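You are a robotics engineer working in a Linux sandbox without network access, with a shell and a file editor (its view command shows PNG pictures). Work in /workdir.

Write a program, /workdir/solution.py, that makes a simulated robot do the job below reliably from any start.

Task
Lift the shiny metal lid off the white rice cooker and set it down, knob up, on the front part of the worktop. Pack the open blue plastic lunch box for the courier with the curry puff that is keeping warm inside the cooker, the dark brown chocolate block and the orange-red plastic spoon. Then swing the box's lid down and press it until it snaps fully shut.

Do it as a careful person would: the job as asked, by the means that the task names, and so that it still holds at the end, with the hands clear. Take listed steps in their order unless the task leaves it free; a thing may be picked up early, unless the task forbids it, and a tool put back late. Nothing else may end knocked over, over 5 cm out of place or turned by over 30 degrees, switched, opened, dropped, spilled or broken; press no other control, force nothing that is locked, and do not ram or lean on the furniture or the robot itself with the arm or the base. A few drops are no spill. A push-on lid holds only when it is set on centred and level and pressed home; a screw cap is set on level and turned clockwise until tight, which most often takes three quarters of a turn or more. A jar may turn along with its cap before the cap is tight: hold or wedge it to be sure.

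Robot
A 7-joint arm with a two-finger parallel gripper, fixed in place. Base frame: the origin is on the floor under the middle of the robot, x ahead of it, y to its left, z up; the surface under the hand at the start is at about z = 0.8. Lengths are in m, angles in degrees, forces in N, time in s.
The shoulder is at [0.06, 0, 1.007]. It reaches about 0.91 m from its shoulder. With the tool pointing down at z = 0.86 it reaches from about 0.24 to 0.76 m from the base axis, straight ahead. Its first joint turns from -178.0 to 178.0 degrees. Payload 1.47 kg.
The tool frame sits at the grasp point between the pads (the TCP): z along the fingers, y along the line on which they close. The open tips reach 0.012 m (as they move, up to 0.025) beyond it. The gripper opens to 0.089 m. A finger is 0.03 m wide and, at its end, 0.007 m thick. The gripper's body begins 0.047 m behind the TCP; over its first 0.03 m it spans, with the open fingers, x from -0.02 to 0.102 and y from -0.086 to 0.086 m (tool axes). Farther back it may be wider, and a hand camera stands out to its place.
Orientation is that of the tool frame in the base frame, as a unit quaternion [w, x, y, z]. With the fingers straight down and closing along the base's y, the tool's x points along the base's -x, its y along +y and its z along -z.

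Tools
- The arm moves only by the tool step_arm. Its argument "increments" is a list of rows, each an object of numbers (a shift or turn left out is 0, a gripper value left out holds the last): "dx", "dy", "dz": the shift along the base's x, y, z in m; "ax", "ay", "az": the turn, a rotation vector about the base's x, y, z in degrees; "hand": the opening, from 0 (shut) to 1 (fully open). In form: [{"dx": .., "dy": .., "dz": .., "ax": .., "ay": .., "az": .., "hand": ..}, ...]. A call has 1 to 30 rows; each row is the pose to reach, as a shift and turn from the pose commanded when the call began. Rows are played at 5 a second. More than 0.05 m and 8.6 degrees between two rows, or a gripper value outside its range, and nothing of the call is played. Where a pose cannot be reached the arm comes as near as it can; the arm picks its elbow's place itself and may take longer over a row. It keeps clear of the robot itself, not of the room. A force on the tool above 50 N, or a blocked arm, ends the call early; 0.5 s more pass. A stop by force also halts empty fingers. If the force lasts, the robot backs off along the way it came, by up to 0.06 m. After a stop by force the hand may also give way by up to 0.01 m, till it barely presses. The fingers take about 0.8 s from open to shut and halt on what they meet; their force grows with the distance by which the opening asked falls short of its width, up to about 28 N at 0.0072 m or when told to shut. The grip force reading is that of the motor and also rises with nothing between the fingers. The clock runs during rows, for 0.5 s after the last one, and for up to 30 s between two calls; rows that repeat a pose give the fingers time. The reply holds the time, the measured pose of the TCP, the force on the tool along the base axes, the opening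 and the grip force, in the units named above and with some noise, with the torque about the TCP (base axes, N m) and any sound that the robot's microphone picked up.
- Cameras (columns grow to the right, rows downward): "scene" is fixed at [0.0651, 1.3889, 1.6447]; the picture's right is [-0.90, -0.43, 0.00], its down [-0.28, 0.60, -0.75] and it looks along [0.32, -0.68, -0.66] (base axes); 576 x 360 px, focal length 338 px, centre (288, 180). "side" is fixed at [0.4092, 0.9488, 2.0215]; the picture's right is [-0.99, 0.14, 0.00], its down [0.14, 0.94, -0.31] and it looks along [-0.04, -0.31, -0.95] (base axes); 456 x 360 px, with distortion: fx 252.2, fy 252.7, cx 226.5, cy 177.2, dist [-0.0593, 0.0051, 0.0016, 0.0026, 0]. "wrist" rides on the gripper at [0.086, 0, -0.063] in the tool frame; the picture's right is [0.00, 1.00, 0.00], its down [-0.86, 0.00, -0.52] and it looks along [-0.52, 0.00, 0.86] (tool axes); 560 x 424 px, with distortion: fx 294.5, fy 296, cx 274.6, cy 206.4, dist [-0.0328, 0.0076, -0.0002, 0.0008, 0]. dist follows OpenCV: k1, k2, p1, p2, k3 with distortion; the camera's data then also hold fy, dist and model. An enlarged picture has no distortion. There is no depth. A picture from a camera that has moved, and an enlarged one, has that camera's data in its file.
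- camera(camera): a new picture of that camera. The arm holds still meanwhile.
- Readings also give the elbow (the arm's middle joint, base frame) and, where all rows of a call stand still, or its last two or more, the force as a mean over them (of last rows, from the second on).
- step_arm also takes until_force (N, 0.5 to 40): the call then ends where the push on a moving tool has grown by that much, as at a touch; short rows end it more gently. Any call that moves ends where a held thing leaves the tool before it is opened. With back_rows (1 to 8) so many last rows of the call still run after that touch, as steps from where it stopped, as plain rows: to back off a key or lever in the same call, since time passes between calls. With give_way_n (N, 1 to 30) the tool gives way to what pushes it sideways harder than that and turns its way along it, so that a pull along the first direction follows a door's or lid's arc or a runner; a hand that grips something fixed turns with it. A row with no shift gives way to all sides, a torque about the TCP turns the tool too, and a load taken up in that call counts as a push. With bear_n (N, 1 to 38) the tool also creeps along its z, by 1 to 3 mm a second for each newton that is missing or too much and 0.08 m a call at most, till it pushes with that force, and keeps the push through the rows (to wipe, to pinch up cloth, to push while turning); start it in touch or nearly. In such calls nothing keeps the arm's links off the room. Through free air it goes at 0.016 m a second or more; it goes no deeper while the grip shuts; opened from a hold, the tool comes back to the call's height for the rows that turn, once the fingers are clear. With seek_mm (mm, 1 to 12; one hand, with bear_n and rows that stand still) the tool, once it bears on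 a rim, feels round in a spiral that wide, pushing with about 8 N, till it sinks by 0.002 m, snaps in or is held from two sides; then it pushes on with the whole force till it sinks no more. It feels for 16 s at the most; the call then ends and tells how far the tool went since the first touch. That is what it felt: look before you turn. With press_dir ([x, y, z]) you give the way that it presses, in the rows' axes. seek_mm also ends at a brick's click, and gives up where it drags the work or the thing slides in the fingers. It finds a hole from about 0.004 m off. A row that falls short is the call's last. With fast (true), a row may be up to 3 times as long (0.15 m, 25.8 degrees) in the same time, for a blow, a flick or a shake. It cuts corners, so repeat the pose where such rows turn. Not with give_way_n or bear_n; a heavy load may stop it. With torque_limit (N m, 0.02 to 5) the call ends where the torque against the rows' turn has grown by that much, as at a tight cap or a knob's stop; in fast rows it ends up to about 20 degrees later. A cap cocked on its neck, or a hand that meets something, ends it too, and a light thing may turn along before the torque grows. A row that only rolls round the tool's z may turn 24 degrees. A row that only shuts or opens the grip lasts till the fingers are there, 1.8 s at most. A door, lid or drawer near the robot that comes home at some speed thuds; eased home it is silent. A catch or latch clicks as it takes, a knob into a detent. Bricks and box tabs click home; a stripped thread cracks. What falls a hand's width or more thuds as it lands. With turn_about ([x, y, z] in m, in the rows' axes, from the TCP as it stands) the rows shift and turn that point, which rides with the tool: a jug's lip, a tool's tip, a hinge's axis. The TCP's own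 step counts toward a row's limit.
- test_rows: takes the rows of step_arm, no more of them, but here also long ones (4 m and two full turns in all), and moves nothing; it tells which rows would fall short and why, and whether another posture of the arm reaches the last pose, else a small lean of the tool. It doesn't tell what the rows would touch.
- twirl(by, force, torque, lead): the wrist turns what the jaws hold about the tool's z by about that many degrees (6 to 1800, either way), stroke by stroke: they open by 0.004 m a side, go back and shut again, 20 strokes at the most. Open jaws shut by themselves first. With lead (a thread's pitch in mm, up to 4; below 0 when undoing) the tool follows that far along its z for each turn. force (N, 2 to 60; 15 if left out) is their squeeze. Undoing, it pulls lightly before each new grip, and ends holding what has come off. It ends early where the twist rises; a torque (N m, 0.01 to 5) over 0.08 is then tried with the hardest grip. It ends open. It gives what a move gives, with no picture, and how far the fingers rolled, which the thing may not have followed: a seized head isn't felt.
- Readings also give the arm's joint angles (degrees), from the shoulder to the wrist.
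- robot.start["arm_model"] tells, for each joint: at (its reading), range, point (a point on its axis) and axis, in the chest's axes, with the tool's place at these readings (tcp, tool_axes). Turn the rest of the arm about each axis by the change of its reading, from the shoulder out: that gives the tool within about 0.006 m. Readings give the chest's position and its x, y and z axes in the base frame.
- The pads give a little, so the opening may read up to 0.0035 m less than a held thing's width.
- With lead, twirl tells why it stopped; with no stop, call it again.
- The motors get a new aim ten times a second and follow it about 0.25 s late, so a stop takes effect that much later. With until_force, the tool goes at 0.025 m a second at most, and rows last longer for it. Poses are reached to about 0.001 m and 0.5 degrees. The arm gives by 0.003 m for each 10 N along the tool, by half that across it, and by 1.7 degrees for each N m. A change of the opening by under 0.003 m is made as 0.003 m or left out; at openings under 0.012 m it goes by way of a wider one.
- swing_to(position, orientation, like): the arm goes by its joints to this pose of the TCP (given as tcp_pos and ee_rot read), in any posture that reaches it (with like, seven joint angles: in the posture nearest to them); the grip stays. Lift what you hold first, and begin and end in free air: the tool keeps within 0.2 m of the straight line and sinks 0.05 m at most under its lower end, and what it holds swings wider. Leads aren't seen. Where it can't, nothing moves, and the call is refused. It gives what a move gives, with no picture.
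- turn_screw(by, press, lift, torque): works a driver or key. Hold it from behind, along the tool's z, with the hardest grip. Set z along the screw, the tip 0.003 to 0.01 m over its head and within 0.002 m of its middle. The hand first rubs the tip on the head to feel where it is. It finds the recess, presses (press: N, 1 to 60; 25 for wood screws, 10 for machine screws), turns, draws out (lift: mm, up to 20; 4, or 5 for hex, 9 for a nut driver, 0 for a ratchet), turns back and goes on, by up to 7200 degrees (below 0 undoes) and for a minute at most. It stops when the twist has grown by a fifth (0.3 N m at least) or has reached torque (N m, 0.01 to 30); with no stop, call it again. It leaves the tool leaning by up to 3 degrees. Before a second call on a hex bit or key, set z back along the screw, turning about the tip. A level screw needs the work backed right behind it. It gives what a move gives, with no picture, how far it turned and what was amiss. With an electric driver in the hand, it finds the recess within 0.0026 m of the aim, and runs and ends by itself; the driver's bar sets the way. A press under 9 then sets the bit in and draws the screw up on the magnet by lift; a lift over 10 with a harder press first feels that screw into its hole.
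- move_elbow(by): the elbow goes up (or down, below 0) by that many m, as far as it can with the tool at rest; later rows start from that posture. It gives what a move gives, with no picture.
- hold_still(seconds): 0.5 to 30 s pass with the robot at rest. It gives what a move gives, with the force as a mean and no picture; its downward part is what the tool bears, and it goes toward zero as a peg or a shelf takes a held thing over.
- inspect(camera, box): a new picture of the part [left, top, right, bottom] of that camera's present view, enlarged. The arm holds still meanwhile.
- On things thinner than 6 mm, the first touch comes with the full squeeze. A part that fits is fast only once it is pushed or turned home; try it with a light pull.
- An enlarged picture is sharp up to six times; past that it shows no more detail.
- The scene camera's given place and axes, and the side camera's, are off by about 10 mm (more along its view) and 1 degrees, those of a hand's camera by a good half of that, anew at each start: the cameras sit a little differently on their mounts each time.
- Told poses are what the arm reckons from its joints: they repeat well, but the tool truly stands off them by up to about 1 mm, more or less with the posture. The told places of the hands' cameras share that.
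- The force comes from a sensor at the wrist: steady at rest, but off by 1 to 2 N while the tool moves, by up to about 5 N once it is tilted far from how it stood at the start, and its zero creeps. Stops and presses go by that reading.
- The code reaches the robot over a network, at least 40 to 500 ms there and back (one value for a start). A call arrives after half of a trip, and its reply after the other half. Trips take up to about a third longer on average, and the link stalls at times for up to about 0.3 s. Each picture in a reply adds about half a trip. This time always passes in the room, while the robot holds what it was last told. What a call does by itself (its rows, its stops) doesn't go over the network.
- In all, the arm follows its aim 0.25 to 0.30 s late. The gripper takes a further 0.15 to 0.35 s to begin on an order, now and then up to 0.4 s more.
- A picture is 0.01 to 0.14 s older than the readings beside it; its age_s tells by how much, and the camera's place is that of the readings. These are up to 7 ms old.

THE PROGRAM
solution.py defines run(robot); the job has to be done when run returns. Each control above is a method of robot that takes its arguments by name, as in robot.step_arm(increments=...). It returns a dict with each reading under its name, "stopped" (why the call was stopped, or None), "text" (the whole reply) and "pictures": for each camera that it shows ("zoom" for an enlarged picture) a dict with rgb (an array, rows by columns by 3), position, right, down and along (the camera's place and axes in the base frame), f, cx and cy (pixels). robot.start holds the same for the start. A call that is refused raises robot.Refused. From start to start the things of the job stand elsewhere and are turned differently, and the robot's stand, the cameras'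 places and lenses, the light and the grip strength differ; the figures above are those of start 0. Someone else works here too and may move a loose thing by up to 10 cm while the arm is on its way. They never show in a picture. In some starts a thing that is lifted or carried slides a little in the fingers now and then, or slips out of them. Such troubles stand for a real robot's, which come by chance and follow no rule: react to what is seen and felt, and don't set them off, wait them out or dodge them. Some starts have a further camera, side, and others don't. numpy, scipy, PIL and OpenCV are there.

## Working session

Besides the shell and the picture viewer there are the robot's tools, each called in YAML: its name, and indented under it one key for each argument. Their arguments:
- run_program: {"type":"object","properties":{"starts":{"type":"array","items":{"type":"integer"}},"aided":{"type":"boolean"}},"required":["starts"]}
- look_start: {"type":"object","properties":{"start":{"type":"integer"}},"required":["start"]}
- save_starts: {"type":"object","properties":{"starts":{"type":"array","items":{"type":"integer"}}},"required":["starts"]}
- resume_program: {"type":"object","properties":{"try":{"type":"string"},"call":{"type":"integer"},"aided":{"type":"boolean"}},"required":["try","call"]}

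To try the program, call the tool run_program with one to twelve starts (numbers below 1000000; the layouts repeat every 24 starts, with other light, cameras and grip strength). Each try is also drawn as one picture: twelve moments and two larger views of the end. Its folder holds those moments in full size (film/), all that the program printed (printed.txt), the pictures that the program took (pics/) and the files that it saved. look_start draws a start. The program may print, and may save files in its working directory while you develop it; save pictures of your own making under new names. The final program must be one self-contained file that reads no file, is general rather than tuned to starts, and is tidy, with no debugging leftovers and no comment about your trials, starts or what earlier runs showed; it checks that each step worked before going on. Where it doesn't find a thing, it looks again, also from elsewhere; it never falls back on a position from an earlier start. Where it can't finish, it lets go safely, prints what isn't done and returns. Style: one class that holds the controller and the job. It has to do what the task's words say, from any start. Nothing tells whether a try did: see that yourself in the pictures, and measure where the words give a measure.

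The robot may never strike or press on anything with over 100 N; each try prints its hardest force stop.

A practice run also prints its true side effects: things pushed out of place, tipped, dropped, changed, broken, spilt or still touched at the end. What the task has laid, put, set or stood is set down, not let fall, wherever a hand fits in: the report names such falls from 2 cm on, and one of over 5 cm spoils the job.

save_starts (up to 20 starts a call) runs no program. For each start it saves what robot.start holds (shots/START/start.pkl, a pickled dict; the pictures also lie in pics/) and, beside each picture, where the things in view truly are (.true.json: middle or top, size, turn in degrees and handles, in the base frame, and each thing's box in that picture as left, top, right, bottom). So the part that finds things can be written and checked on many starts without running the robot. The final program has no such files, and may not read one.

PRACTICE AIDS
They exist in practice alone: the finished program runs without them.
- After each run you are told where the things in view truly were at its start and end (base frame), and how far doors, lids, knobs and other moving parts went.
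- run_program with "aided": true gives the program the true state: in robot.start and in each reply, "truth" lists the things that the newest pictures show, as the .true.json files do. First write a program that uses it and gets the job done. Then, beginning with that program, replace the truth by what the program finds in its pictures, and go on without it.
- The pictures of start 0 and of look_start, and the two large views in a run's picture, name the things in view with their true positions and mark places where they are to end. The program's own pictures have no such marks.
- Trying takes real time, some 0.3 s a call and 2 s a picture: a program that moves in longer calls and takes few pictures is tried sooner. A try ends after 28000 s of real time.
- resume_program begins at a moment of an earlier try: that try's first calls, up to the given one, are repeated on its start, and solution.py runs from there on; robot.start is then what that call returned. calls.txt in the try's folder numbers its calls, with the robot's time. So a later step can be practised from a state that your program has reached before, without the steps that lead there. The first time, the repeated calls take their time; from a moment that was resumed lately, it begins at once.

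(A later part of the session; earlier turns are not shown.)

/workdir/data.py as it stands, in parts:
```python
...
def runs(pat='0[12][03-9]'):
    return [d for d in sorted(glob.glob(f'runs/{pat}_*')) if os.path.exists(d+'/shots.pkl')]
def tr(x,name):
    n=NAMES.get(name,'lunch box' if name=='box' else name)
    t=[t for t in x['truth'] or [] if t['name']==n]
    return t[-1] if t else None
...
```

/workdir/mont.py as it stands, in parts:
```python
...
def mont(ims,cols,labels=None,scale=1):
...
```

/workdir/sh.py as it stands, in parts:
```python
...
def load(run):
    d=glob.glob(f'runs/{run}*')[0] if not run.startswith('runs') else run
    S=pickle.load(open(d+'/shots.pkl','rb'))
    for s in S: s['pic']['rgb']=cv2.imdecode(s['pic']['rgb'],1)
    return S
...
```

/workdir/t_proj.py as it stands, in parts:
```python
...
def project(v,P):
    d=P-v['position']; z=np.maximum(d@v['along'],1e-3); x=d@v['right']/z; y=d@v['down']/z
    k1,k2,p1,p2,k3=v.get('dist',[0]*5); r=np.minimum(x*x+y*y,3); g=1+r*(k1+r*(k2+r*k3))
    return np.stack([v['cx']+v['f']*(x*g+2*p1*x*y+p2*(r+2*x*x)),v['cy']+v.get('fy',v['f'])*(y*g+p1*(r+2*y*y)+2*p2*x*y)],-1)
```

```bash
cd /workdir; cat src/e_job.py; cat src/x_truth.py; cat src/z_run.py
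```

```text
    # ----------------------------------------------------------- the job

    def is_packed(self, name):
        return name in self.things and np.all(np.abs(into(self.things["box"], self.things[name].at)[:2]) < BOX_INNER)

    def is_holding(self, name, width):
        """Whether the fingers press on something of about this width."""
        least = 1 if name == "curry puff" else 5
        slack = 0.005 if name == "spoon" else 0.01
        return self.reply["grasp_force"] > least and abs(self.reply["grip_width"] - width) < slack

    def line_up(self, name):
        """Bring the open fingers close over a thing, looking at it on the way. Gives the grasp."""
        for _ in range(5):
            plan = self.plan_knob_grasp() if name == "lid" else self.plan_grasp(name)
            thing = self.things[name]
            pos, rot = plan.pose
            self.travel(pos - rot[:, 2] * HOVER, rot)
            self.grip(plan.width + GRASPS[name].spare)
            for close in (False, True):
                seen = self.spot(name)
                if not seen or has_moved(thing, self.things[name], 0.012, 12 * DEG):
                    break
                pos, rot = carried(plan.pose, thing, self.things[name])
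                if close:
                    return pos, rot, plan.width
                self.go((pos - rot[:, 2] * 0.056, rot), pace=0.015)
            self.withdraw()
            if not seen:
                self.find(name)
        raise RuntimeError(f"could not line up on the {name}")

    def pick(self, name):
        """Take a thing and lift it off its footing."""
        pos, rot, width = self.line_up(name)
        end = pos - UP * (0.004 if name == "spoon" else 0)
        self.follow([(pos - rot[:, 2] * 0.04, rot), (end, rot)], 0.005, until_force=3.5)
        if self.pos[2] - pos[2] > 0.004:
            raise RuntimeError(f"the hand met something over the {name}")
        if name == "curry puff":
            self.squeeze(width)
        elif name == "chocolate":
            self.grip(width - 0.006)
        else:
            self.grip(0, give_way_n=4) if name == "lid" else self.grip(0)
        if not self.is_holding(name, width):
            raise RuntimeError(f"missed the {name}")
        self.load = as_load(name, self.things.pop(name), (self.pos, self.rot), width)
        if name == "lid":
            self.shift(UP * 0.052, 0.01)
            if self.pos[2] > POT_RIM + LID_HEIGHT:
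                self.shift(UP * 0.015 - self.inward * 0.16, 0.025)
        else:
            self.shift(-rot[:, 2] * 0.012, 0.006)
            if name == "curry puff" and 1 < self.reply["grasp_force"] < 3:
                self.grip(self.opening - SMALLEST_GRIP_STEP)
        self.check_load()

    def check_load(self):
        if not self.is_holding(self.load.name, self.load.width):
            raise RuntimeError(f"lost the {self.load.name}")

    def set_down(self, pose, place):
        """Lower what is held until it stands, then let go and back away."""
        pos, rot = pose
        self.go((pos + UP * CARRY_HEIGHT, rot), pace=0.02)
        for _ in range(2):
            touched = self.touch(pos - UP * 0.012, rot, 2.5)
            self.check_load()
            if self.pos[2] - pos[2] < 0.005:
                break
        if self.pos[2] - pos[2] > 0.024 or not touched:
            self.go((pos + UP * CARRY_HEIGHT, rot), pace=0.02)
            raise RuntimeError(f"found no footing for the {self.load.name}")
        load, self.load = self.load, None
        self.things[load.name] = place
        self.grip(self.reply["grip_width"] + RELEASE_SPARE * (2 if load.name == "lid" else 1))
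        clear = self.pos - self.rot[:, 2] * 0.02
        self.go((clear, self.rot), (clear + UP * 0.08, self.rot), pace=0.02)

    def withdraw(self):
        """Back the hand out of where it is, along its fingers."""
        inside = "cooker" in self.things and norm(flat(self.pos - self.things["cooker"].at)) < COOKER_RADIUS
        height = POT_RIM + 0.03 if inside else TABLE + (0.085 if self.load else 0.13)
        if self.pos[2] < height:
            self.follow([(self.pos + self.rot[:, 2] * (height - self.pos[2]) / self.rot[2, 2], self.rot)], 0.02)

    def move_lid(self):
        """Lift the lid off the cooker and stand it on the front part of the worktop."""
        if not self.load:
            self.find("lid")
            self.pick("lid")
        plan = self.plan_lid_spot(self.load)
        self.travel(plan.pose[0] + UP * CARRY_HEIGHT, plan.pose[1])
        self.set_down(plan.pose, plan.place)
        self.find("lid")

    def pack(self, name):
        """Put one item on the floor of the box."""
        if not self.load:
            if name not in self.things:
                self.find(name)
            if self.is_packed(name) and self.plan_grasp(name).cost > NO_ROOM:
                return
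            self.pick(name)
        for _ in range(4):
            plan, box = self.plan_packing(name), self.things["box"]
            self.withdraw()
            self.travel(plan.pose[0] + UP * CARRY_HEIGHT, plan.pose[1])
            self.check_load()
            if not self.spot("box"):
                self.find("box")
            elif not has_moved(box, self.things["box"], 0.01, 6 * DEG):
                at = out_of(self.things["box"], into(box, plan.place.at))
                place = SimpleNamespace(at=at, yaw=plan.place.yaw + self.things["box"].yaw - box.yaw)
                self.set_down(carried(plan.pose, box, self.things["box"]), place)
                return
        raise RuntimeError("could not line up on the box")

    def missing_items(self):
        """Look into the box and name the items that are not in it."""
        self.find("box")
        for name in SIZES:
            if not self.spot(name, again=True):
                self.things.pop(name, None)
        return [name for name in SIZES if not self.is_packed(name)]

    def swing_flap(self):
        """Push the box's lid over until it lies on the box."""
        plan, box = self.plan_swing(), self.things["box"]
        self.grip(0)
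        self.travel(plan.way[0] + UP * 0.07, plan.rot)
        if self.spot("box") and has_moved(box, self.things["box"], 0.008, 5 * DEG):
            raise RuntimeError("the box has moved")
        if self.touch(plan.way[0], plan.rot, 3):
            self.shift(UP * 0.06)
            self.find("box")
            raise RuntimeError("the hand met something behind the box")
        self.follow([(pos, plan.rot) for pos in plan.way[1:]], 0.02, until_force=12)
        self.shift(UP * 0.05)
        self.flap = 0.0
        self.find("box")

    def snap_flap(self):
        """Press the lid at its catch, harder each time, until it stays down."""
        pos, rot = self.plan_press()
        self.grip(0)
        self.travel(pos + UP * 0.04, rot)
        for force in (14, 24, 38):
            self.touch(pos - UP * 0.02, rot, force)
            clicked = "click" in self.reply["text"]
            self.shift(UP * 0.018, 0.006)
            self.touch(pos - UP * 0.006, rot, 2)
            standing = self.pos[2] - pos[2]
            self.shift(UP * 0.008, 0.006)
            if standing < (0.004 if clicked else 0.002):
                self.shift(UP * 0.08)
                return
        raise RuntimeError("the box's lid does not snap shut")

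    def close_box(self):
        if self.flap > 20 * DEG:
            self.swing_flap()
        self.snap_flap()

    def persist(self, step, *arguments):
        """Run a step; after a mishap, free the hand and try again."""
        for tries_left in reversed(range(8)):
            try:
                return step(*arguments)
            except (RuntimeError, self.robot.Refused) as mishap:
                print(f"{step.__name__}: {mishap}")
                if not tries_left:
                    raise
                self.recover()

    def recover(self):
        self.note(self.robot.hold_still(seconds=1))
        if self.load and not self.is_holding(self.load.name, self.load.width):
            self.load = None
        if not self.load and self.reply["grasp_force"] > 1.5 and self.reply["grip_width"] > 0.004:
            self.grip(self.reply["grip_width"] + RELEASE_SPARE)
        self.withdraw()

    def let_go(self):
        """Stand what is still held on whatever is under it and lift the hand clear."""
        if self.load:
            self.touch(self.pos + self.rot[:, 2] * (TABLE - self.pos[2]) / self.rot[2, 2], self.rot, 3)
            self.load = None
            self.grip(self.reply["grip_width"] + RELEASE_SPARE)
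        self.withdraw()
        self.follow([(self.pos + UP * np.clip(TRAVEL_HEIGHT - self.pos[2], 0, 0.15), self.rot)])

    def run(self):
        to_do = ["set the cooker's lid down"] + [f"pack the {name}" for name in SIZES] + ["shut the box"]
        try:
            self.persist(self.survey)
            self.persist(self.move_lid)
            to_do.pop(0)
            missing = list(SIZES)
            for _ in range(3):
                for name in missing:
                    self.persist(self.pack, name)
                    to_do.remove(f"pack the {name}")
                missing = self.persist(self.missing_items)
                to_do = [f"pack the {name}" for name in missing] + to_do[-1:]
                if not missing:
                    self.persist(self.close_box)
                    to_do = []
                    break
        except (RuntimeError, self.robot.Refused) as mishap:
            print(f"Giving up: {mishap}")
        self.let_go()
        print("Not done: " + ", ".join(to_do) if to_do else "The lunch box is packed and shut.")


import pickle, time
NAMES = {"lid": "rice cooker lid", "curry puff": "curry puff", "chocolate": "chocolate block", "spoon": "soup spoon", "cooker": "rice cooker pot"}
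def true_things(truth):
    out = {}
    for t in truth:
        for k, v in NAMES.items():
            if t["name"] == v:
                out[k] = SimpleNamespace(at=vec(*t["centre"][:2], t["foot_top_z"][0]), yaw=0.0 if k in ("lid", "cooker") else t["yaw"] * DEG, tilt=t["tilt"])
        if t["name"] == "lunch box":
            out["box"] = SimpleNamespace(at=vec(*t.get("centre", t.get("top"))[:2], TABLE), yaw=t["yaw"] * DEG)
    return out

class Dev(LunchPacker):
    failed = False
    def recover(self):
        self.say('RECOVER'); self.failed = True; super().recover()
    def __init__(self, robot):
        self.shots = []; self.log = open('log.txt', 'w'); self.t0 = time.process_time(); self.costs = []
        super().__init__(robot)
    def say(self, *a):
        print(*a, file=self.log, flush=True)
    def note(self, reply):
        super().note(reply)
        extra = [l for l in reply['text'].split('\n') if l.startswith('heard')]
        self.say(f"  t{reply['clock']:.0f}", reply['tcp_pos'], 'F', reply['force'], 'w', reply['grip_width'], reply['grasp_force'], [int(j) for j in reply['joint angles']], (reply['stopped'] or '').replace('the force on the tool changed by as much as was asked', 'touch').split('; the commanded')[0], *extra)
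    def snap(self, tag, cam='wrist'):
        r = self.robot.camera(camera=cam)
        pic = dict(r['pictures'][cam]); pic['rgb'] = cv2.imencode('.png', pic['rgb'])[1]
        self.shots.append(dict(tag=tag, cam=cam, pic=pic, truth=r.get('truth'), pos=self.pos, rot=self.rot, width=self.reply['grip_width'], load=self.load and vars(self.load), flap=self.flap, clock=self.reply['clock']))
        return r
    def update(self, seen, tag=''):
        for k, t in seen.items():
            if self.load and self.load.name == k: continue
            old = self.things.get(k)
            if old is not None and k != 'spoon' and k != 'box':
                t.yaw = old.yaw + wrap(2 * (t.yaw - old.yaw)) / 2
            if old is None or has_moved(old, t, 0.004, 5 * DEG):
                self.say('SEEN', tag, k, np.round(t.at, 3), round(t.yaw / DEG), getattr(t, 'tilt', ''), 'was', old and (np.round(old.at, 3), round(old.yaw / DEG)))
            self.things[k] = t
    def spot(self, name, again=False):
        seen = true_things(self.shots[-1]['truth'] if again else self.snap('spot ' + name)['truth'])
        self.update({k: v for k, v in seen.items() if k in (name, 'box', 'cooker')}, name)
        self.failed |= name not in seen
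        return name in seen
    def find(self, name):
        self.say('find', name)
        if name not in self.things or self.failed: self.update(true_things(self.snap('find ' + name, 'scene')['truth']), 'scene')
        self.failed = False
        at = self.things[name].at if name in self.things else self.things['cooker'].at
        self.travel(*self.plan_view(at, 0.33 if name in ('box', 'curry puff') else 0.26))
        if not self.load: self.grip(FULL_OPENING)
        if not self.spot(name): raise RuntimeError('cannot find the ' + name)
    def depth(self, points):
        return points @ self.inward - self.edge
    def truth_maps(self, truth):
        w = [t for t in truth if t['name'] == 'worktop'][0]
        R = spin((w['yaw'] - 180) * DEG); k = (GRID - w['top']) @ R + [0.4, 0.63, 0]
        self.inward = R[:, 0]; self.edge = np.array(w['top']) @ self.inward - 0.18
        x, y = k[..., 0], k[..., 1]
        clutter = (x > 0.79) | (np.hypot(x - .625, y - .685) < .14) | ((x > .67) & (y > .41) & (y < .57)) | ((x > .5) & (y < .14) & (y > -.04)) | ((y < -.1) & (x > .22))
        self.room = signed_distance(~clutter & (np.hypot(x - .69, y - .295) > .13) & (np.hypot(x - .56, y - .18) > .045))
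        self.headroom = signed_distance(~clutter)
    def survey(self):
        st = self.robot.start
        self.update(true_things(st['truth'])); self.truth_maps(st['truth'])
        pass
        if 'cooker' not in self.things: self.things['cooker'] = SimpleNamespace(at=self.things['lid'].at, yaw=0.0)
        for cam, pic in st['pictures'].items():
            pic = dict(pic); pic['rgb'] = cv2.imencode('.png', pic['rgb'])[1]
            self.shots.append(dict(tag='start', cam=cam, pic=pic, truth=st['truth'], pos=self.pos, rot=self.rot, width=st['grip_width'], load=None, flap=self.flap, clock=0))
        bearing = np.mean([azimuth(self.things[k].at - self.shoulder) for k in ('box', 'spoon') if k in self.things])
        eye = flat(self.shoulder) + heading(bearing) * 0.38 + UP * 1.3
        for yaw, pitch in ((0, 24), (75, 50), (0, 50), (-75, 50)):
            rot = attitude(bearing + yaw * DEG, pitch * DEG)
            self.swing(eye - rot @ self.camera_place, rot)
            self.update(true_things(self.snap('survey')['truth']))
    def travel(self, pos, rot):
        t = time.process_time(); super().travel(pos, rot); self.say(f'TRAVEL {time.process_time() - t:.1f}s', self.load and self.load.name)
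    def run(self):
        try: super().run()
        finally:
            pickle.dump(self.shots, open('shots.pkl', 'wb'))
            print(' '.join(self.costs), f"cpu {time.process_time() - self.t0:.0f} t {self.reply['clock']:.0f}")

def _wrap(name):
    def f(self, *a):
        t = time.process_time(); p = getattr(LunchPacker, name)(self, *a)
        rot = p.rot if hasattr(p, 'rot') else p.pose[1]; pos = p.way[0] if hasattr(p, 'way') else p.pose[0]
        s = self.polar(pos, rot, self.posture(pos, rot).joints[6])
        a = [x for x in a if isinstance(x, str)]
        self.say('PLAN', name, *a, f'cost {p.cost:.1f}', np.round(pos, 3), 'r %.2f' % s[0], 'yaw,lean', np.round(s[3:] / DEG), f'{time.process_time() - t:.1f}s')
        if name != 'plan_lid_spot' or self.load: self.costs.append(f"{name[5:7]}{(a[0][:2] if a else '')}={p.cost:.0f}")
        return p
    return f
for _n in ('plan_grasp', 'plan_knob_grasp', 'plan_packing', 'plan_lid_spot', 'plan_swing'):
    setattr(Dev, _n, _wrap(_n))

def run(robot):
    Dev(robot).run()


def run(robot):
    LunchPacker(robot).run()
```

```bash
cd /workdir; cat data.py t_proj.py sh.py rep.sh mont.py; ls runs; python3 -c "
import data
for d in data.runs()[:60]:
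    S=data.load(d); print(d,len(S),[s['tag'][:9] for s in S][:30] if d.endswith('53') else '')
"
```

```text
import pickle,glob,cv2,numpy as np,os
from sh import load
NAMES = {"lid": "rice cooker lid", "curry puff": "curry puff", "chocolate": "chocolate block", "spoon": "soup spoon", "cooker": "rice cooker pot"}
def runs(pat='0[12][03-9]'):
    return [d for d in sorted(glob.glob(f'runs/{pat}_*')) if os.path.exists(d+'/shots.pkl')]
def tr(x,name):
    n=NAMES.get(name,'lunch box' if name=='box' else name)
    t=[t for t in x['truth'] or [] if t['name']==n]
    return t[-1] if t else None
def worktop(S):
    for x in S:
        t=tr(x,'worktop')
        if t: return t
import numpy as np
def project(v,P):
    d=P-v['position']; z=np.maximum(d@v['along'],1e-3); x=d@v['right']/z; y=d@v['down']/z
    k1,k2,p1,p2,k3=v.get('dist',[0]*5); r=np.minimum(x*x+y*y,3); g=1+r*(k1+r*(k2+r*k3))
    return np.stack([v['cx']+v['f']*(x*g+2*p1*x*y+p2*(r+2*x*x)),v['cy']+v.get('fy',v['f'])*(y*g+p1*(r+2*y*y)+2*p2*x*y)],-1)
import sys,pickle,cv2,glob
from mont import mont
def load(run):
    d=glob.glob(f'runs/{run}*')[0] if not run.startswith('runs') else run
    S=pickle.load(open(d+'/shots.pkl','rb'))
    for s in S: s['pic']['rgb']=cv2.imdecode(s['pic']['rgb'],1)
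    return S
if __name__=='__main__':
    S=load(sys.argv[1])
    if len(sys.argv)==2:
        for i,s in enumerate(S): print(i,s['tag'],s['cam'],round(s['clock']),end='; ')
    else:
        I=[int(i) for i in sys.argv[4:]]
        cv2.imwrite('v/a.png',mont([S[i]['pic']['rgb'][...,::-1] for i in I],int(sys.argv[2]),[f"{i} {S[i]['tag']}" for i in I],float(sys.argv[3])))
#!/bin/bash
for d in runs/$1*; do echo == $d $(grep -v "^kn=" $d/printed.txt | tail -1 | cut -c1-60); grep -E "SEEN|RECOVER|stopped|ERR" $d/log.txt | grep -v -E "was None|touch|SEEN.* cooker \[" | cut -c1-${2:-200}; done
import sys,cv2,numpy as np
def mont(ims,cols,labels=None,scale=1):
    h=max(i.shape[0] for i in ims);w=max(i.shape[1] for i in ims)
    rows=(len(ims)+cols-1)//cols
    M=np.zeros((rows*h,cols*w,3),np.uint8)
    for k,i in enumerate(ims):
        i=i.copy()
        if labels: cv2.putText(i,str(labels[k]),(4,18),0,0.6,(0,0,255),2)
        M[k//cols*h:k//cols*h+i.shape[0],k%cols*w:k%cols*w+i.shape[1]]=i
    return cv2.resize(M,None,fx=scale,fy=scale,interpolation=cv2.INTER_AREA if scale<1 else cv2.INTER_CUBIC)
if __name__=='__main__':
    out=sys.argv[1];cols=int(sys.argv[2]);sc=float(sys.argv[3]);fs=sys.argv[4:]
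    cv2.imwrite(out,mont([cv2.imread(f) for f in fs],cols,[f[-28:] for f in fs],sc))
003_start0
004_start0
005_start0
006_start0
007_start0
008_start0
009_start0
010_start0
011_start0
012_start0
013_start0
014_start1
014_start15
014_start21
014_start3
014_start7
014_start9
015_start50
015_start52
015_start53
015_start54
015_start56
015_start58
015_start59
015_start60
015_start62
015_start65
015_start66
015_start68
016_start54
017_start53
018_start53
019_start65
020_start50
020_start52
020_start53
020_start56
020_start58
020_start59
020_start61
020_start64
020_start65
020_start67
020_start70
020_start71
runs/013_start0 30 
runs/014_start1 22 
runs/014_start15 22 
runs/014_start21 22 
runs/014_start3 22 
runs/014_start7 22 
runs/014_start9 24 
runs/015_start50 23 
runs/015_start52 24 
runs/015_start53 38 ['survey', 'survey', 'survey', 'survey', 'spot lid', 'spot lid', 'spot lid', 'spot lid', 'find curr', 'spot curr', 'spot curr', 'spot curr', 'find curr', 'spot curr', 'spot curr', 'spot curr', 'find curr', 'spot curr', 'spot curr', 'spot curr', 'find curr', 'spot curr', 'spot curr', 'spot curr', 'spot curr', 'spot curr', 'spot curr', 'spot box', 'spot choc', 'spot choc']
runs/015_start54 22 
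runs/015_start56 26 
runs/015_start58 12 
runs/015_start59 22 
runs/015_start60 22 
runs/015_start62 22 
runs/015_start65 0 
runs/015_start66 26 
runs/015_start68 26 
runs/020_start50 25 
runs/020_start52 25 
runs/020_start53 34 ['start', 'start', 'start', 'survey', 'survey', 'survey', 'survey', 'spot lid', 'spot lid', 'spot lid', 'spot lid', 'find curr', 'spot curr', 'spot curr', 'spot curr', 'spot box', 'spot choc', 'spot choc', 'spot box', 'spot spoo', 'spot spoo', 'find spoo', 'spot spoo', 'spot spoo', 'spot spoo', 'spot box', 'find spoo', 'spot spoo', 'spot spoo', 'spot spoo']
runs/020_start56 27 
runs/020_start58 33 
runs/020_start59 37 
runs/020_start61 29 
runs/020_start64 35 
runs/020_start65 25 
runs/020_start67 25 
runs/020_start70 31 
runs/020_start71 25 
```

View /workdir/start0/pics/000_scene.png

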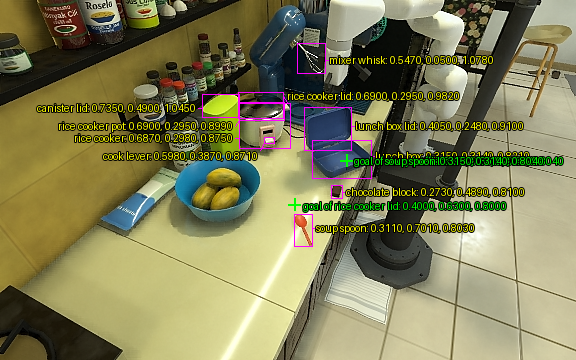

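```bash
cd /workdir; python3 sh.py runs/020_start50; python3 sh.py runs/020_start50 3 1 0 1 2 3 4 5 6 7 8; cp v/a.png v/b.png;  python3 sh.py runs/020_start50 4 0.75 9 10 11 12 13 14 15 16 17 18 19 20 21 22 23 24; python3 -c "
import data
S=data.load('runs/020_start50')
import json
for t in S[3]['truth']: print(json.dumps(t))
"
```

```text
0 start scene 0; 1 start wrist 0; 2 start side 0; 3 survey wrist 4; 4 survey wrist 7; 5 survey wrist 10; 6 survey wrist 14; 7 spot lid wrist 24; 8 spot lid wrist 32; 9 spot lid wrist 34; 10 spot lid wrist 70; 11 find curry puff scene 70; 12 spot curry puff wrist 85; 13 spot curry puff wrist 93; 14 spot curry puff wrist 96; 15 spot box wrist 121; 16 spot chocolate wrist 144; 17 spot chocolate wrist 146; 18 spot box wrist 164; 19 spot spoon wrist 184; 20 spot spoon wrist 186; 21 spot box wrist 203; 22 spot box wrist 218; 23 spot box wrist 227; 24 spot box wrist 248; {"name": "rice cooker lid", "centre": [0.69, 0.295, 0.982], "size": [0.202, 0.202, 0.056], "yaw": -135.0, "tilt": 0, "foot_top_z": [0.954, 1.01]}
{"name": "worktop", "top": [0.4, 0.63, 0.8], "size": [0.32, 1.1], "yaw": 180.0}
{"name": "lunch box", "top": [0.328, 0.328, 0.804], "size": [0.182, 0.11], "yaw": -96.0}
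{"name": "chocolate block", "centre": [0.496, 0.509, 0.81], "size": [0.045, 0.032, 0.02], "yaw": 113.0, "tilt": 0, "foot_top_z": [0.8, 0.82]}
{"name": "soup spoon", "centre": [0.314, 0.553, 0.803], "size": [0.13, 0.036, 0.007], "yaw": 43.0, "tilt": 0, "foot_top_z": [0.8, 0.807]}
{"name": "lunch box lid", "centre": [0.439, 0.315, 0.91], "handles": [[0.441, 0.315, 0.981]], "moves": "turns", "axis": [0.11, 0.99, 0.0], "pivot": [0.399, 0.32, 0.844], "now": 105.0, "shut_open": [0.0, 105.0]}
{"name": "mixer whisk", "centre": [0.547, 0.05, 1.078], "moves": "turns", "axis": [0.79, 0.0, 0.62], "pivot": [0.631, 0.05, 1.143], "now": -0.0, "shut_open": [0.0, 360.0]}
{"name": "lunch box", "centre": [0.328, 0.328, 0.821], "size": [0.21, 0.138, 0.043], "yaw": -96.0, "tilt": 0, "foot_top_z": [0.8, 0.843]}
```

View /workdir/v/b.png

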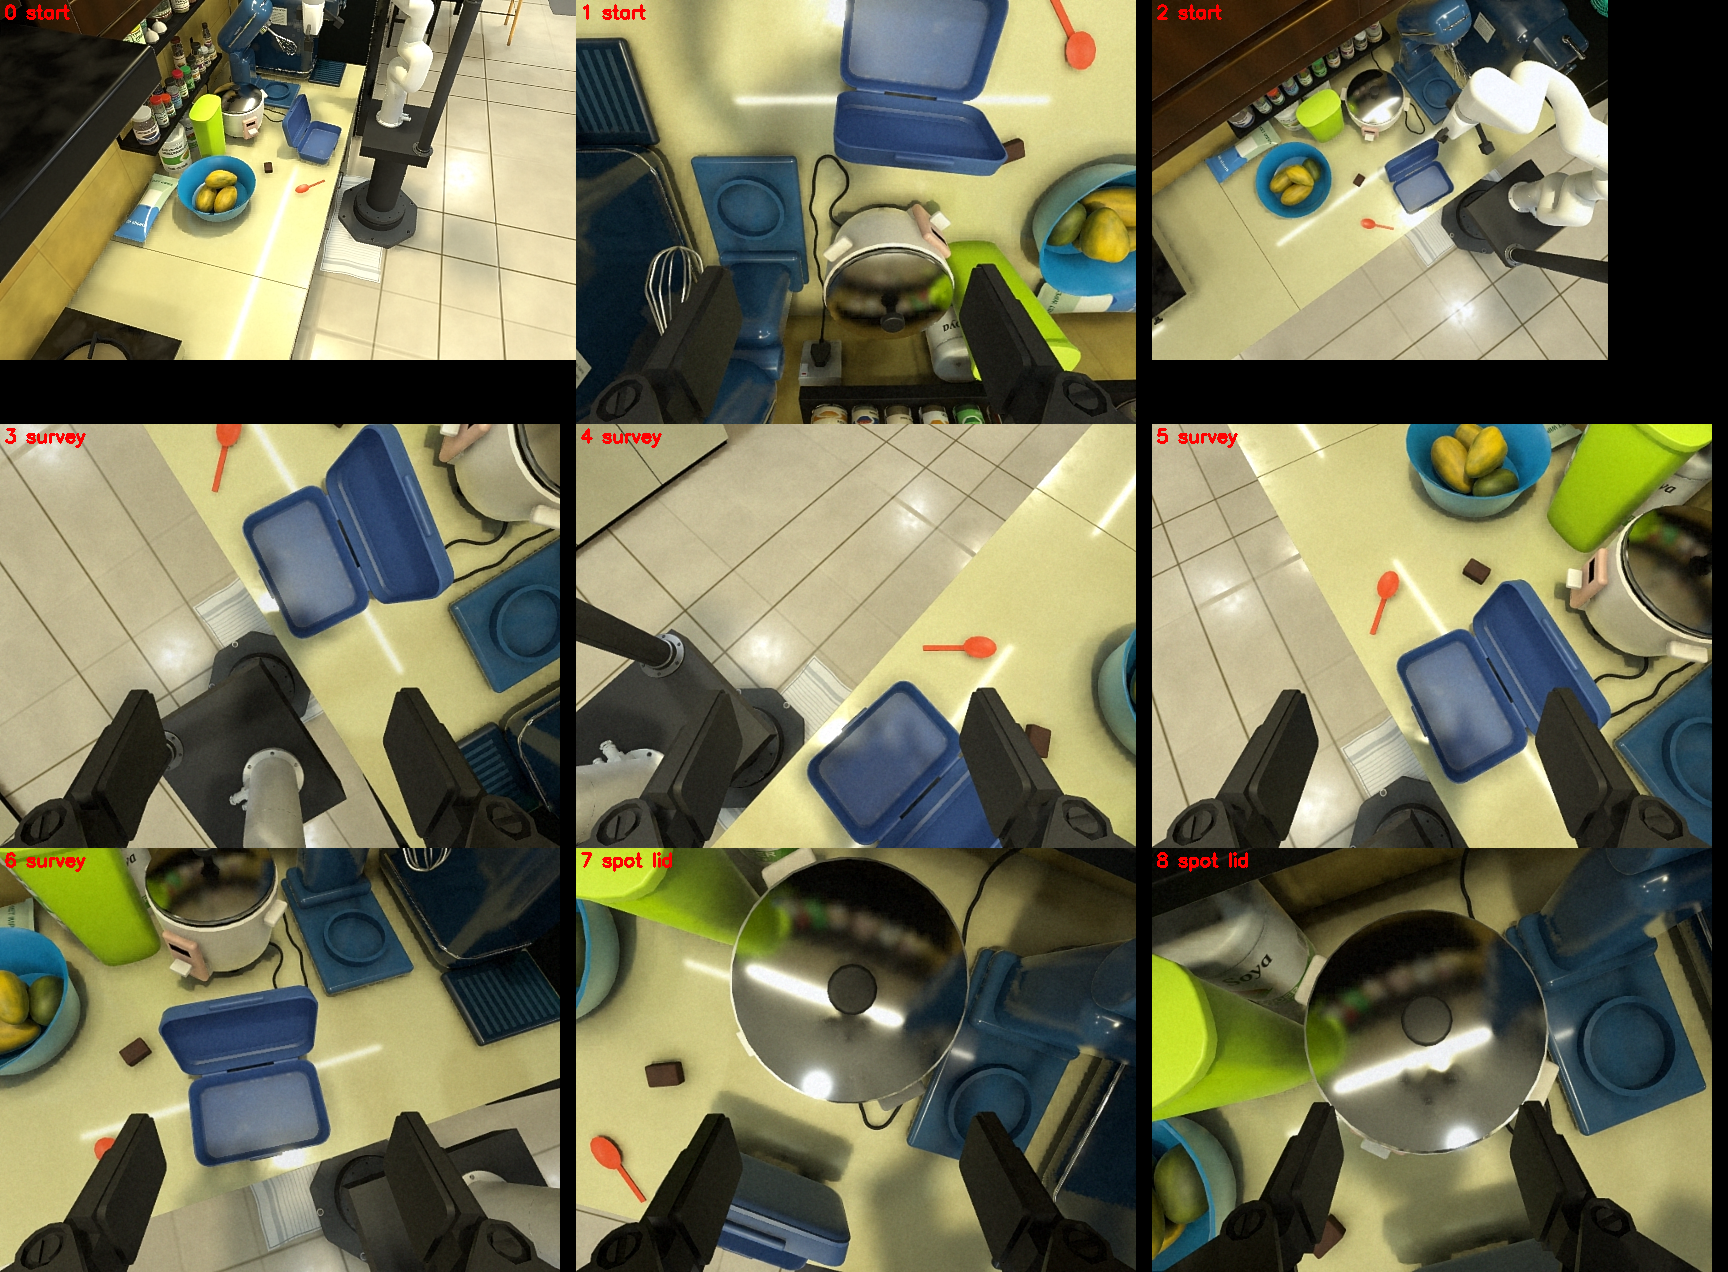

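View /workdir/v/a.png

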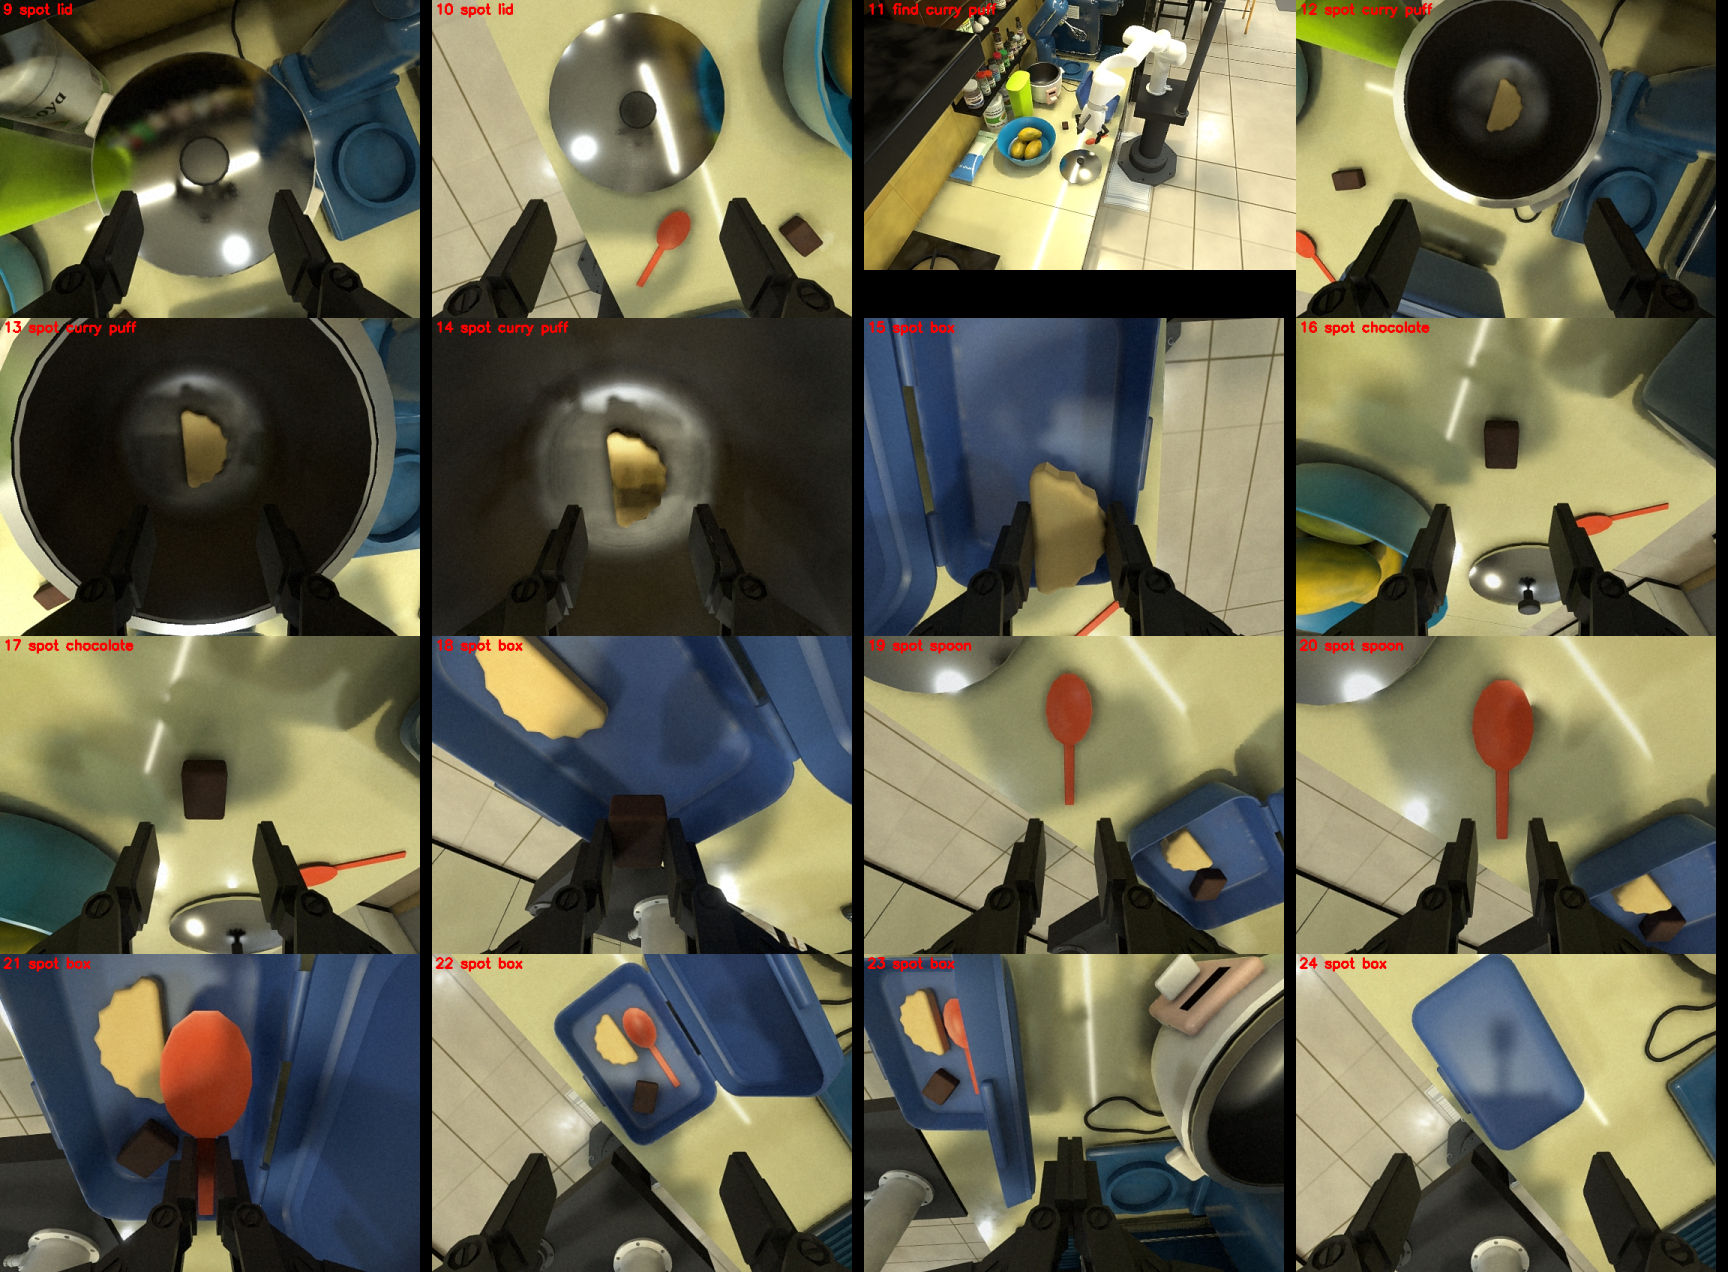

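```bash
cd /workdir; cat lay.py | head -30; python3 - <<'E'
import pickle,json,glob,numpy as np
for s in range(24):
    st=pickle.load(open(f'shots/{s}/start.pkl','rb'))
    T=[]
    for f in glob.glob(f'shots/{s}/pics/*.true.json'):
        j=json.load(open(f)); T+= j if isinstance(j,list) else j.get('things',[])
    g=lambda n:[t for t in T if t['name']==n]
    w=g('worktop')[0]; a=np.radians(w['yaw']-180); R=np.array([[np.cos(a),-np.sin(a)],[np.sin(a),np.cos(a)]])
    K=lambda p:(np.array(p[:2])-w['top'][:2])@R+[0.4,0.63]
    sh=np.array([0.06,0]); 
    def pol(p):
        d=np.array(p[:2])-sh; return np.hypot(*d),np.degrees(np.arctan2(d[1],d[0]))
    h=pol(st['tcp_pos'])
    out=f"{s:2d} sh {K(sh).round(2)} turn {w['yaw']-180:4.0f} hand {K(st['tcp_pos']).round(2)} z{st['tcp_pos'][2]:.2f} r{h[0]:.2f} b{h[1]:4.0f} |"
    for n in ('rice cooker lid','lunch box','chocolate block','soup spoon'):
        t=g(n)
        if t:
            p=pol(t[0].get('centre',t[0].get('top'))); out+=f" {p[0]:.2f}/{p[1]-h[1]:4.0f}"
        else: out+="     -    "
    print(out, list(st['pictures']))
E
```

```text
import json,pickle,glob,numpy as np,cv2
from mont import mont
def truth(s):
    T={}
    for f in glob.glob(f'shots/{s}/pics/*.true.json'):
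        for t in json.load(open(f))['things']:
            T[t['name']+('_top' if 'top' in t else '')]=t
    return T
def R2(a):
    a=np.radians(a);return np.array([[np.cos(a),-np.sin(a)],[np.sin(a),np.cos(a)]])
if __name__=='__main__':
  ims=[]
  for s in range(24):
    T=truth(s); w=T['worktop_top']; a=w['yaw']-180; c=np.array(w['top'][:2])
    k=lambda p:R2(-a)@(np.array(p[:2])-c)+[0.4,0.63]
    im=np.full((330,420,3),255,np.uint8)
    P=lambda p:tuple(np.int32([ (1.15-p[1])*300,(0.95-p[0])*300]))
    def rect(cc,sz,yaw,col):
        pts=[P(cc+R2(yaw)@(np.array(u)*sz[:2]/2)) for u in [(1,1),(1,-1),(-1,-1),(-1,1)]]
        cv2.polylines(im,[np.array(pts)],True,col,1)
    rect(np.array([.4,.63]),np.array([.32,1.1]),0,(0,200,0))
    b=T['lunch box_top'];rect(k(b['top']),np.array([.21,.138]),b['yaw']-a,(255,0,0))
    l=T['lunch box lid'];rect(k(l['centre']),np.array([.21,.06]),b['yaw']-a,(255,150,0))
    for n,col in(('chocolate block',(0,50,100)),('soup spoon',(0,0,255))):
        t=T[n];rect(k(t['centre']),np.array(t['size']),t['yaw']-a,col)
    cv2.circle(im,P(k(T['rice cooker lid']['centre'])),30,(0,0,0))
    rect(np.array([.735,.49]),np.array([.092,.154]),0,(0,255,0))
    cv2.circle(im,P([.547,.05]),8,(0,0,0))
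    cv2.circle(im,P(k([.06,0])),15,(100,100,100),-1)
    cv2.circle(im,P(k([.06,0])),int(.7*300),(200,200,200),1)
 0 sh [0.06 0.  ] turn    0 hand [0.36 0.4 ] z1.14 r0.50 b  53 | 0.70/ -28 0.40/  -3 0.53/  13 0.74/  17 ['scene', 'wrist', 'side']
 1 sh [-0.01  0.46] turn -315 hand [0.34 0.51] z1.22 r0.35 b  54 | 0.72/ -22 0.43/ -50 0.35/   1 0.43/  20 ['scene', 'wrist', 'side']
 2 sh [0.06 0.  ] turn    0 hand [0.18 0.37] z1.19 r0.39 b  72 | 0.70/ -47 0.42/ -21 0.67/ -22 0.61/  -6 ['scene', 'wrist', 'side']
 3 sh [0.04 0.09] turn  -45 hand [0.27 0.34] z1.19 r0.33 b   2 | 0.68/ -30 0.32/ -42 0.64/  19 0.40/ -14 ['scene', 'wrist', 'side']
 4 sh [0.06 0.05] turn    0 hand [0.27 0.41] z1.12 r0.42 b  60 | 0.68/ -38 0.40/ -21 0.68/ -17 0.62/   9 ['scene', 'wrist', 'side']
 5 sh [0.01 0.05] turn    0 hand [0.18 0.43] z1.16 r0.42 b  66 | 0.72/ -46 0.38/ -30 0.50/ -12 0.63/  -4 ['scene', 'wrist', 'side']
 6 sh [0.06 0.45] turn    0 hand [0.38 0.37] z1.16 r0.33 b -13 | 0.65/  -0 0.42/ -29 0.32/  29 0.35/  50 ['scene', 'wrist', 'side']
 7 sh [0.01 0.05] turn    0 hand [0.4  0.15] z1.13 r0.40 b  14 | 0.72/   6 0.37/  15 0.56/  30 0.69/  49 ['scene', 'wrist', 'side']
 8 sh [0.06 0.1 ] turn    0 hand [0.21 0.48] z1.16 r0.41 b  69 | 0.66/ -52 0.32/ -51 0.52/ -25 0.67/ -14 ['scene', 'wrist', 'side']
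 9 sh [0.06 0.05] turn    0 hand [0.38 0.31] z1.22 r0.41 b  39 | 0.68/ -18 0.34/   5 0.68/   6 0.67/  21 ['scene', 'wrist', 'side']
10 sh [0.01 0.05] turn    0 hand [0.34 0.05] z1.19 r0.33 b   0 | 0.72/  20 0.38/  27 0.52/  49 0.69/  65 ['scene', 'wrist', 'side']
11 sh [0.06 0.  ] turn    0 hand [ 0.32 -0.03] z1.15 r0.26 b  -6 | 0.70/  31 0.25/  34 0.72/  64 0.68/  74 ['scene', 'wrist', 'side']
12 sh [0.06 0.05] turn    0 hand [0.26 0.42] z1.14 r0.42 b  61 | 0.68/ -40 0.48/  -9 0.60/   8 0.72/   1 ['scene', 'wrist', 'side']
13 sh [0.06 0.  ] turn    0 hand [ 0.39 -0.  ] z1.15 r0.33 b  -0 | 0.70/  25 0.25/  28 0.52/  70 0.43/  62 ['scene', 'wrist', 'side']
14 sh [-0.01  0.09] turn  -45 hand [0.43 0.15] z1.13 r0.44 b -38 | 0.73/   9 0.31/  14 0.51/  12 0.48/  40 ['scene', 'wrist', 'side']
15 sh [0.06 0.  ] turn    0 hand [ 0.39 -0.02] z1.22 r0.33 b  -3 | 0.70/  28 0.39/  55 0.58/  47 0.77/  68 ['scene', 'wrist', 'side']
16 sh [0.01 0.05] turn    0 hand [0.24 0.49] z1.14 r0.49 b  62 | 0.72/ -43 0.48/ -21 0.64/  -4 0.57/  -8 ['scene', 'wrist', 'side']
17 sh [-0.01  0.04] turn  -45 hand [0.36 0.16] z1.20 r0.39 b -28 | 0.74/   3 0.46/  29 0.65/  25 0.68/  39 ['scene', 'wrist', 'side']
18 sh [0.06 0.05] turn    0 hand [0.37 0.19] z1.12 r0.34 b  24 | 0.68/  -3 0.40/  31 0.74/  38 0.69/  47 ['scene', 'wrist', 'side']
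19 sh [0.06 0.1 ] turn    0 hand [0.3 0.2] z1.18 r0.26 b  22 | 0.66/  -5 0.34/  12 0.63/  36 0.42/  34 ['scene', 'wrist', 'side']
20 sh [0.01 0.05] turn    0 hand [ 0.32 -0.06] z1.14 r0.33 b -20 | 0.72/  40 0.33/  30 0.67/  65 0.56/  79 ['scene', 'wrist', 'side']
21 sh [0.06 0.  ] turn    0 hand [ 0.38 -0.04] z1.20 r0.32 b  -8 | 0.70/  33 0.35/  33 0.61/  68 0.75/  78 ['scene', 'wrist', 'side']
22 sh [0.06 0.  ] turn    0 hand [ 0.39 -0.01] z1.22 r0.33 b  -3 | 0.70/  28 0.38/  43 0.48/  68 0.75/  73 ['scene', 'wrist', 'side']
23 sh [0.01 0.  ] turn    0 hand [0.25 0.11] z1.20 r0.27 b  26 | 0.74/  -2 0.39/  -3 0.67/  29 0.75/  37 ['scene', 'wrist', 'side']
```

```bash
cd /workdir; cat > t_col.py <<'E'
import data,cv2,numpy as np,sys
from mont import mont
# rectified close-ups of puff / spoon / chocolate with truth, to get their outlines
from t_proj import project
ims=[]
for d in ['runs/020_start50','runs/020_start61','runs/020_start70','runs/020_start52']:
    S=data.load(d)
    for name,z,tag in (('curry puff',0.864,'spot curry puff'),('spoon',0.805,'spot spoon'),('chocolate',0.82,'spot chocolate')):
        x=[s for s in S if s['tag']==tag][1]
        t=data.tr(x,name); a=np.radians(t['yaw'])
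        u,v=np.meshgrid(np.arange(-0.08,0.08,0.0004),np.arange(0.04,-0.04,-0.0004))
        P=np.stack([t['centre'][0]+u*np.cos(a)-v*np.sin(a),t['centre'][1]+u*np.sin(a)+v*np.cos(a),0*u+z],-1)
        q=project(x['pic'],P).astype(np.float32)
        im=cv2.remap(x['pic']['rgb'],q[...,0],q[...,1],cv2.INTER_CUBIC)[...,::-1].copy()
        im[::25,::5]=255; im[::5,::25]=255
        ims.append(im)
cv2.imwrite('v/a.png',mont(ims,3,None,1.3))
E
python3 t_col.py
```

```text
(no output)
```

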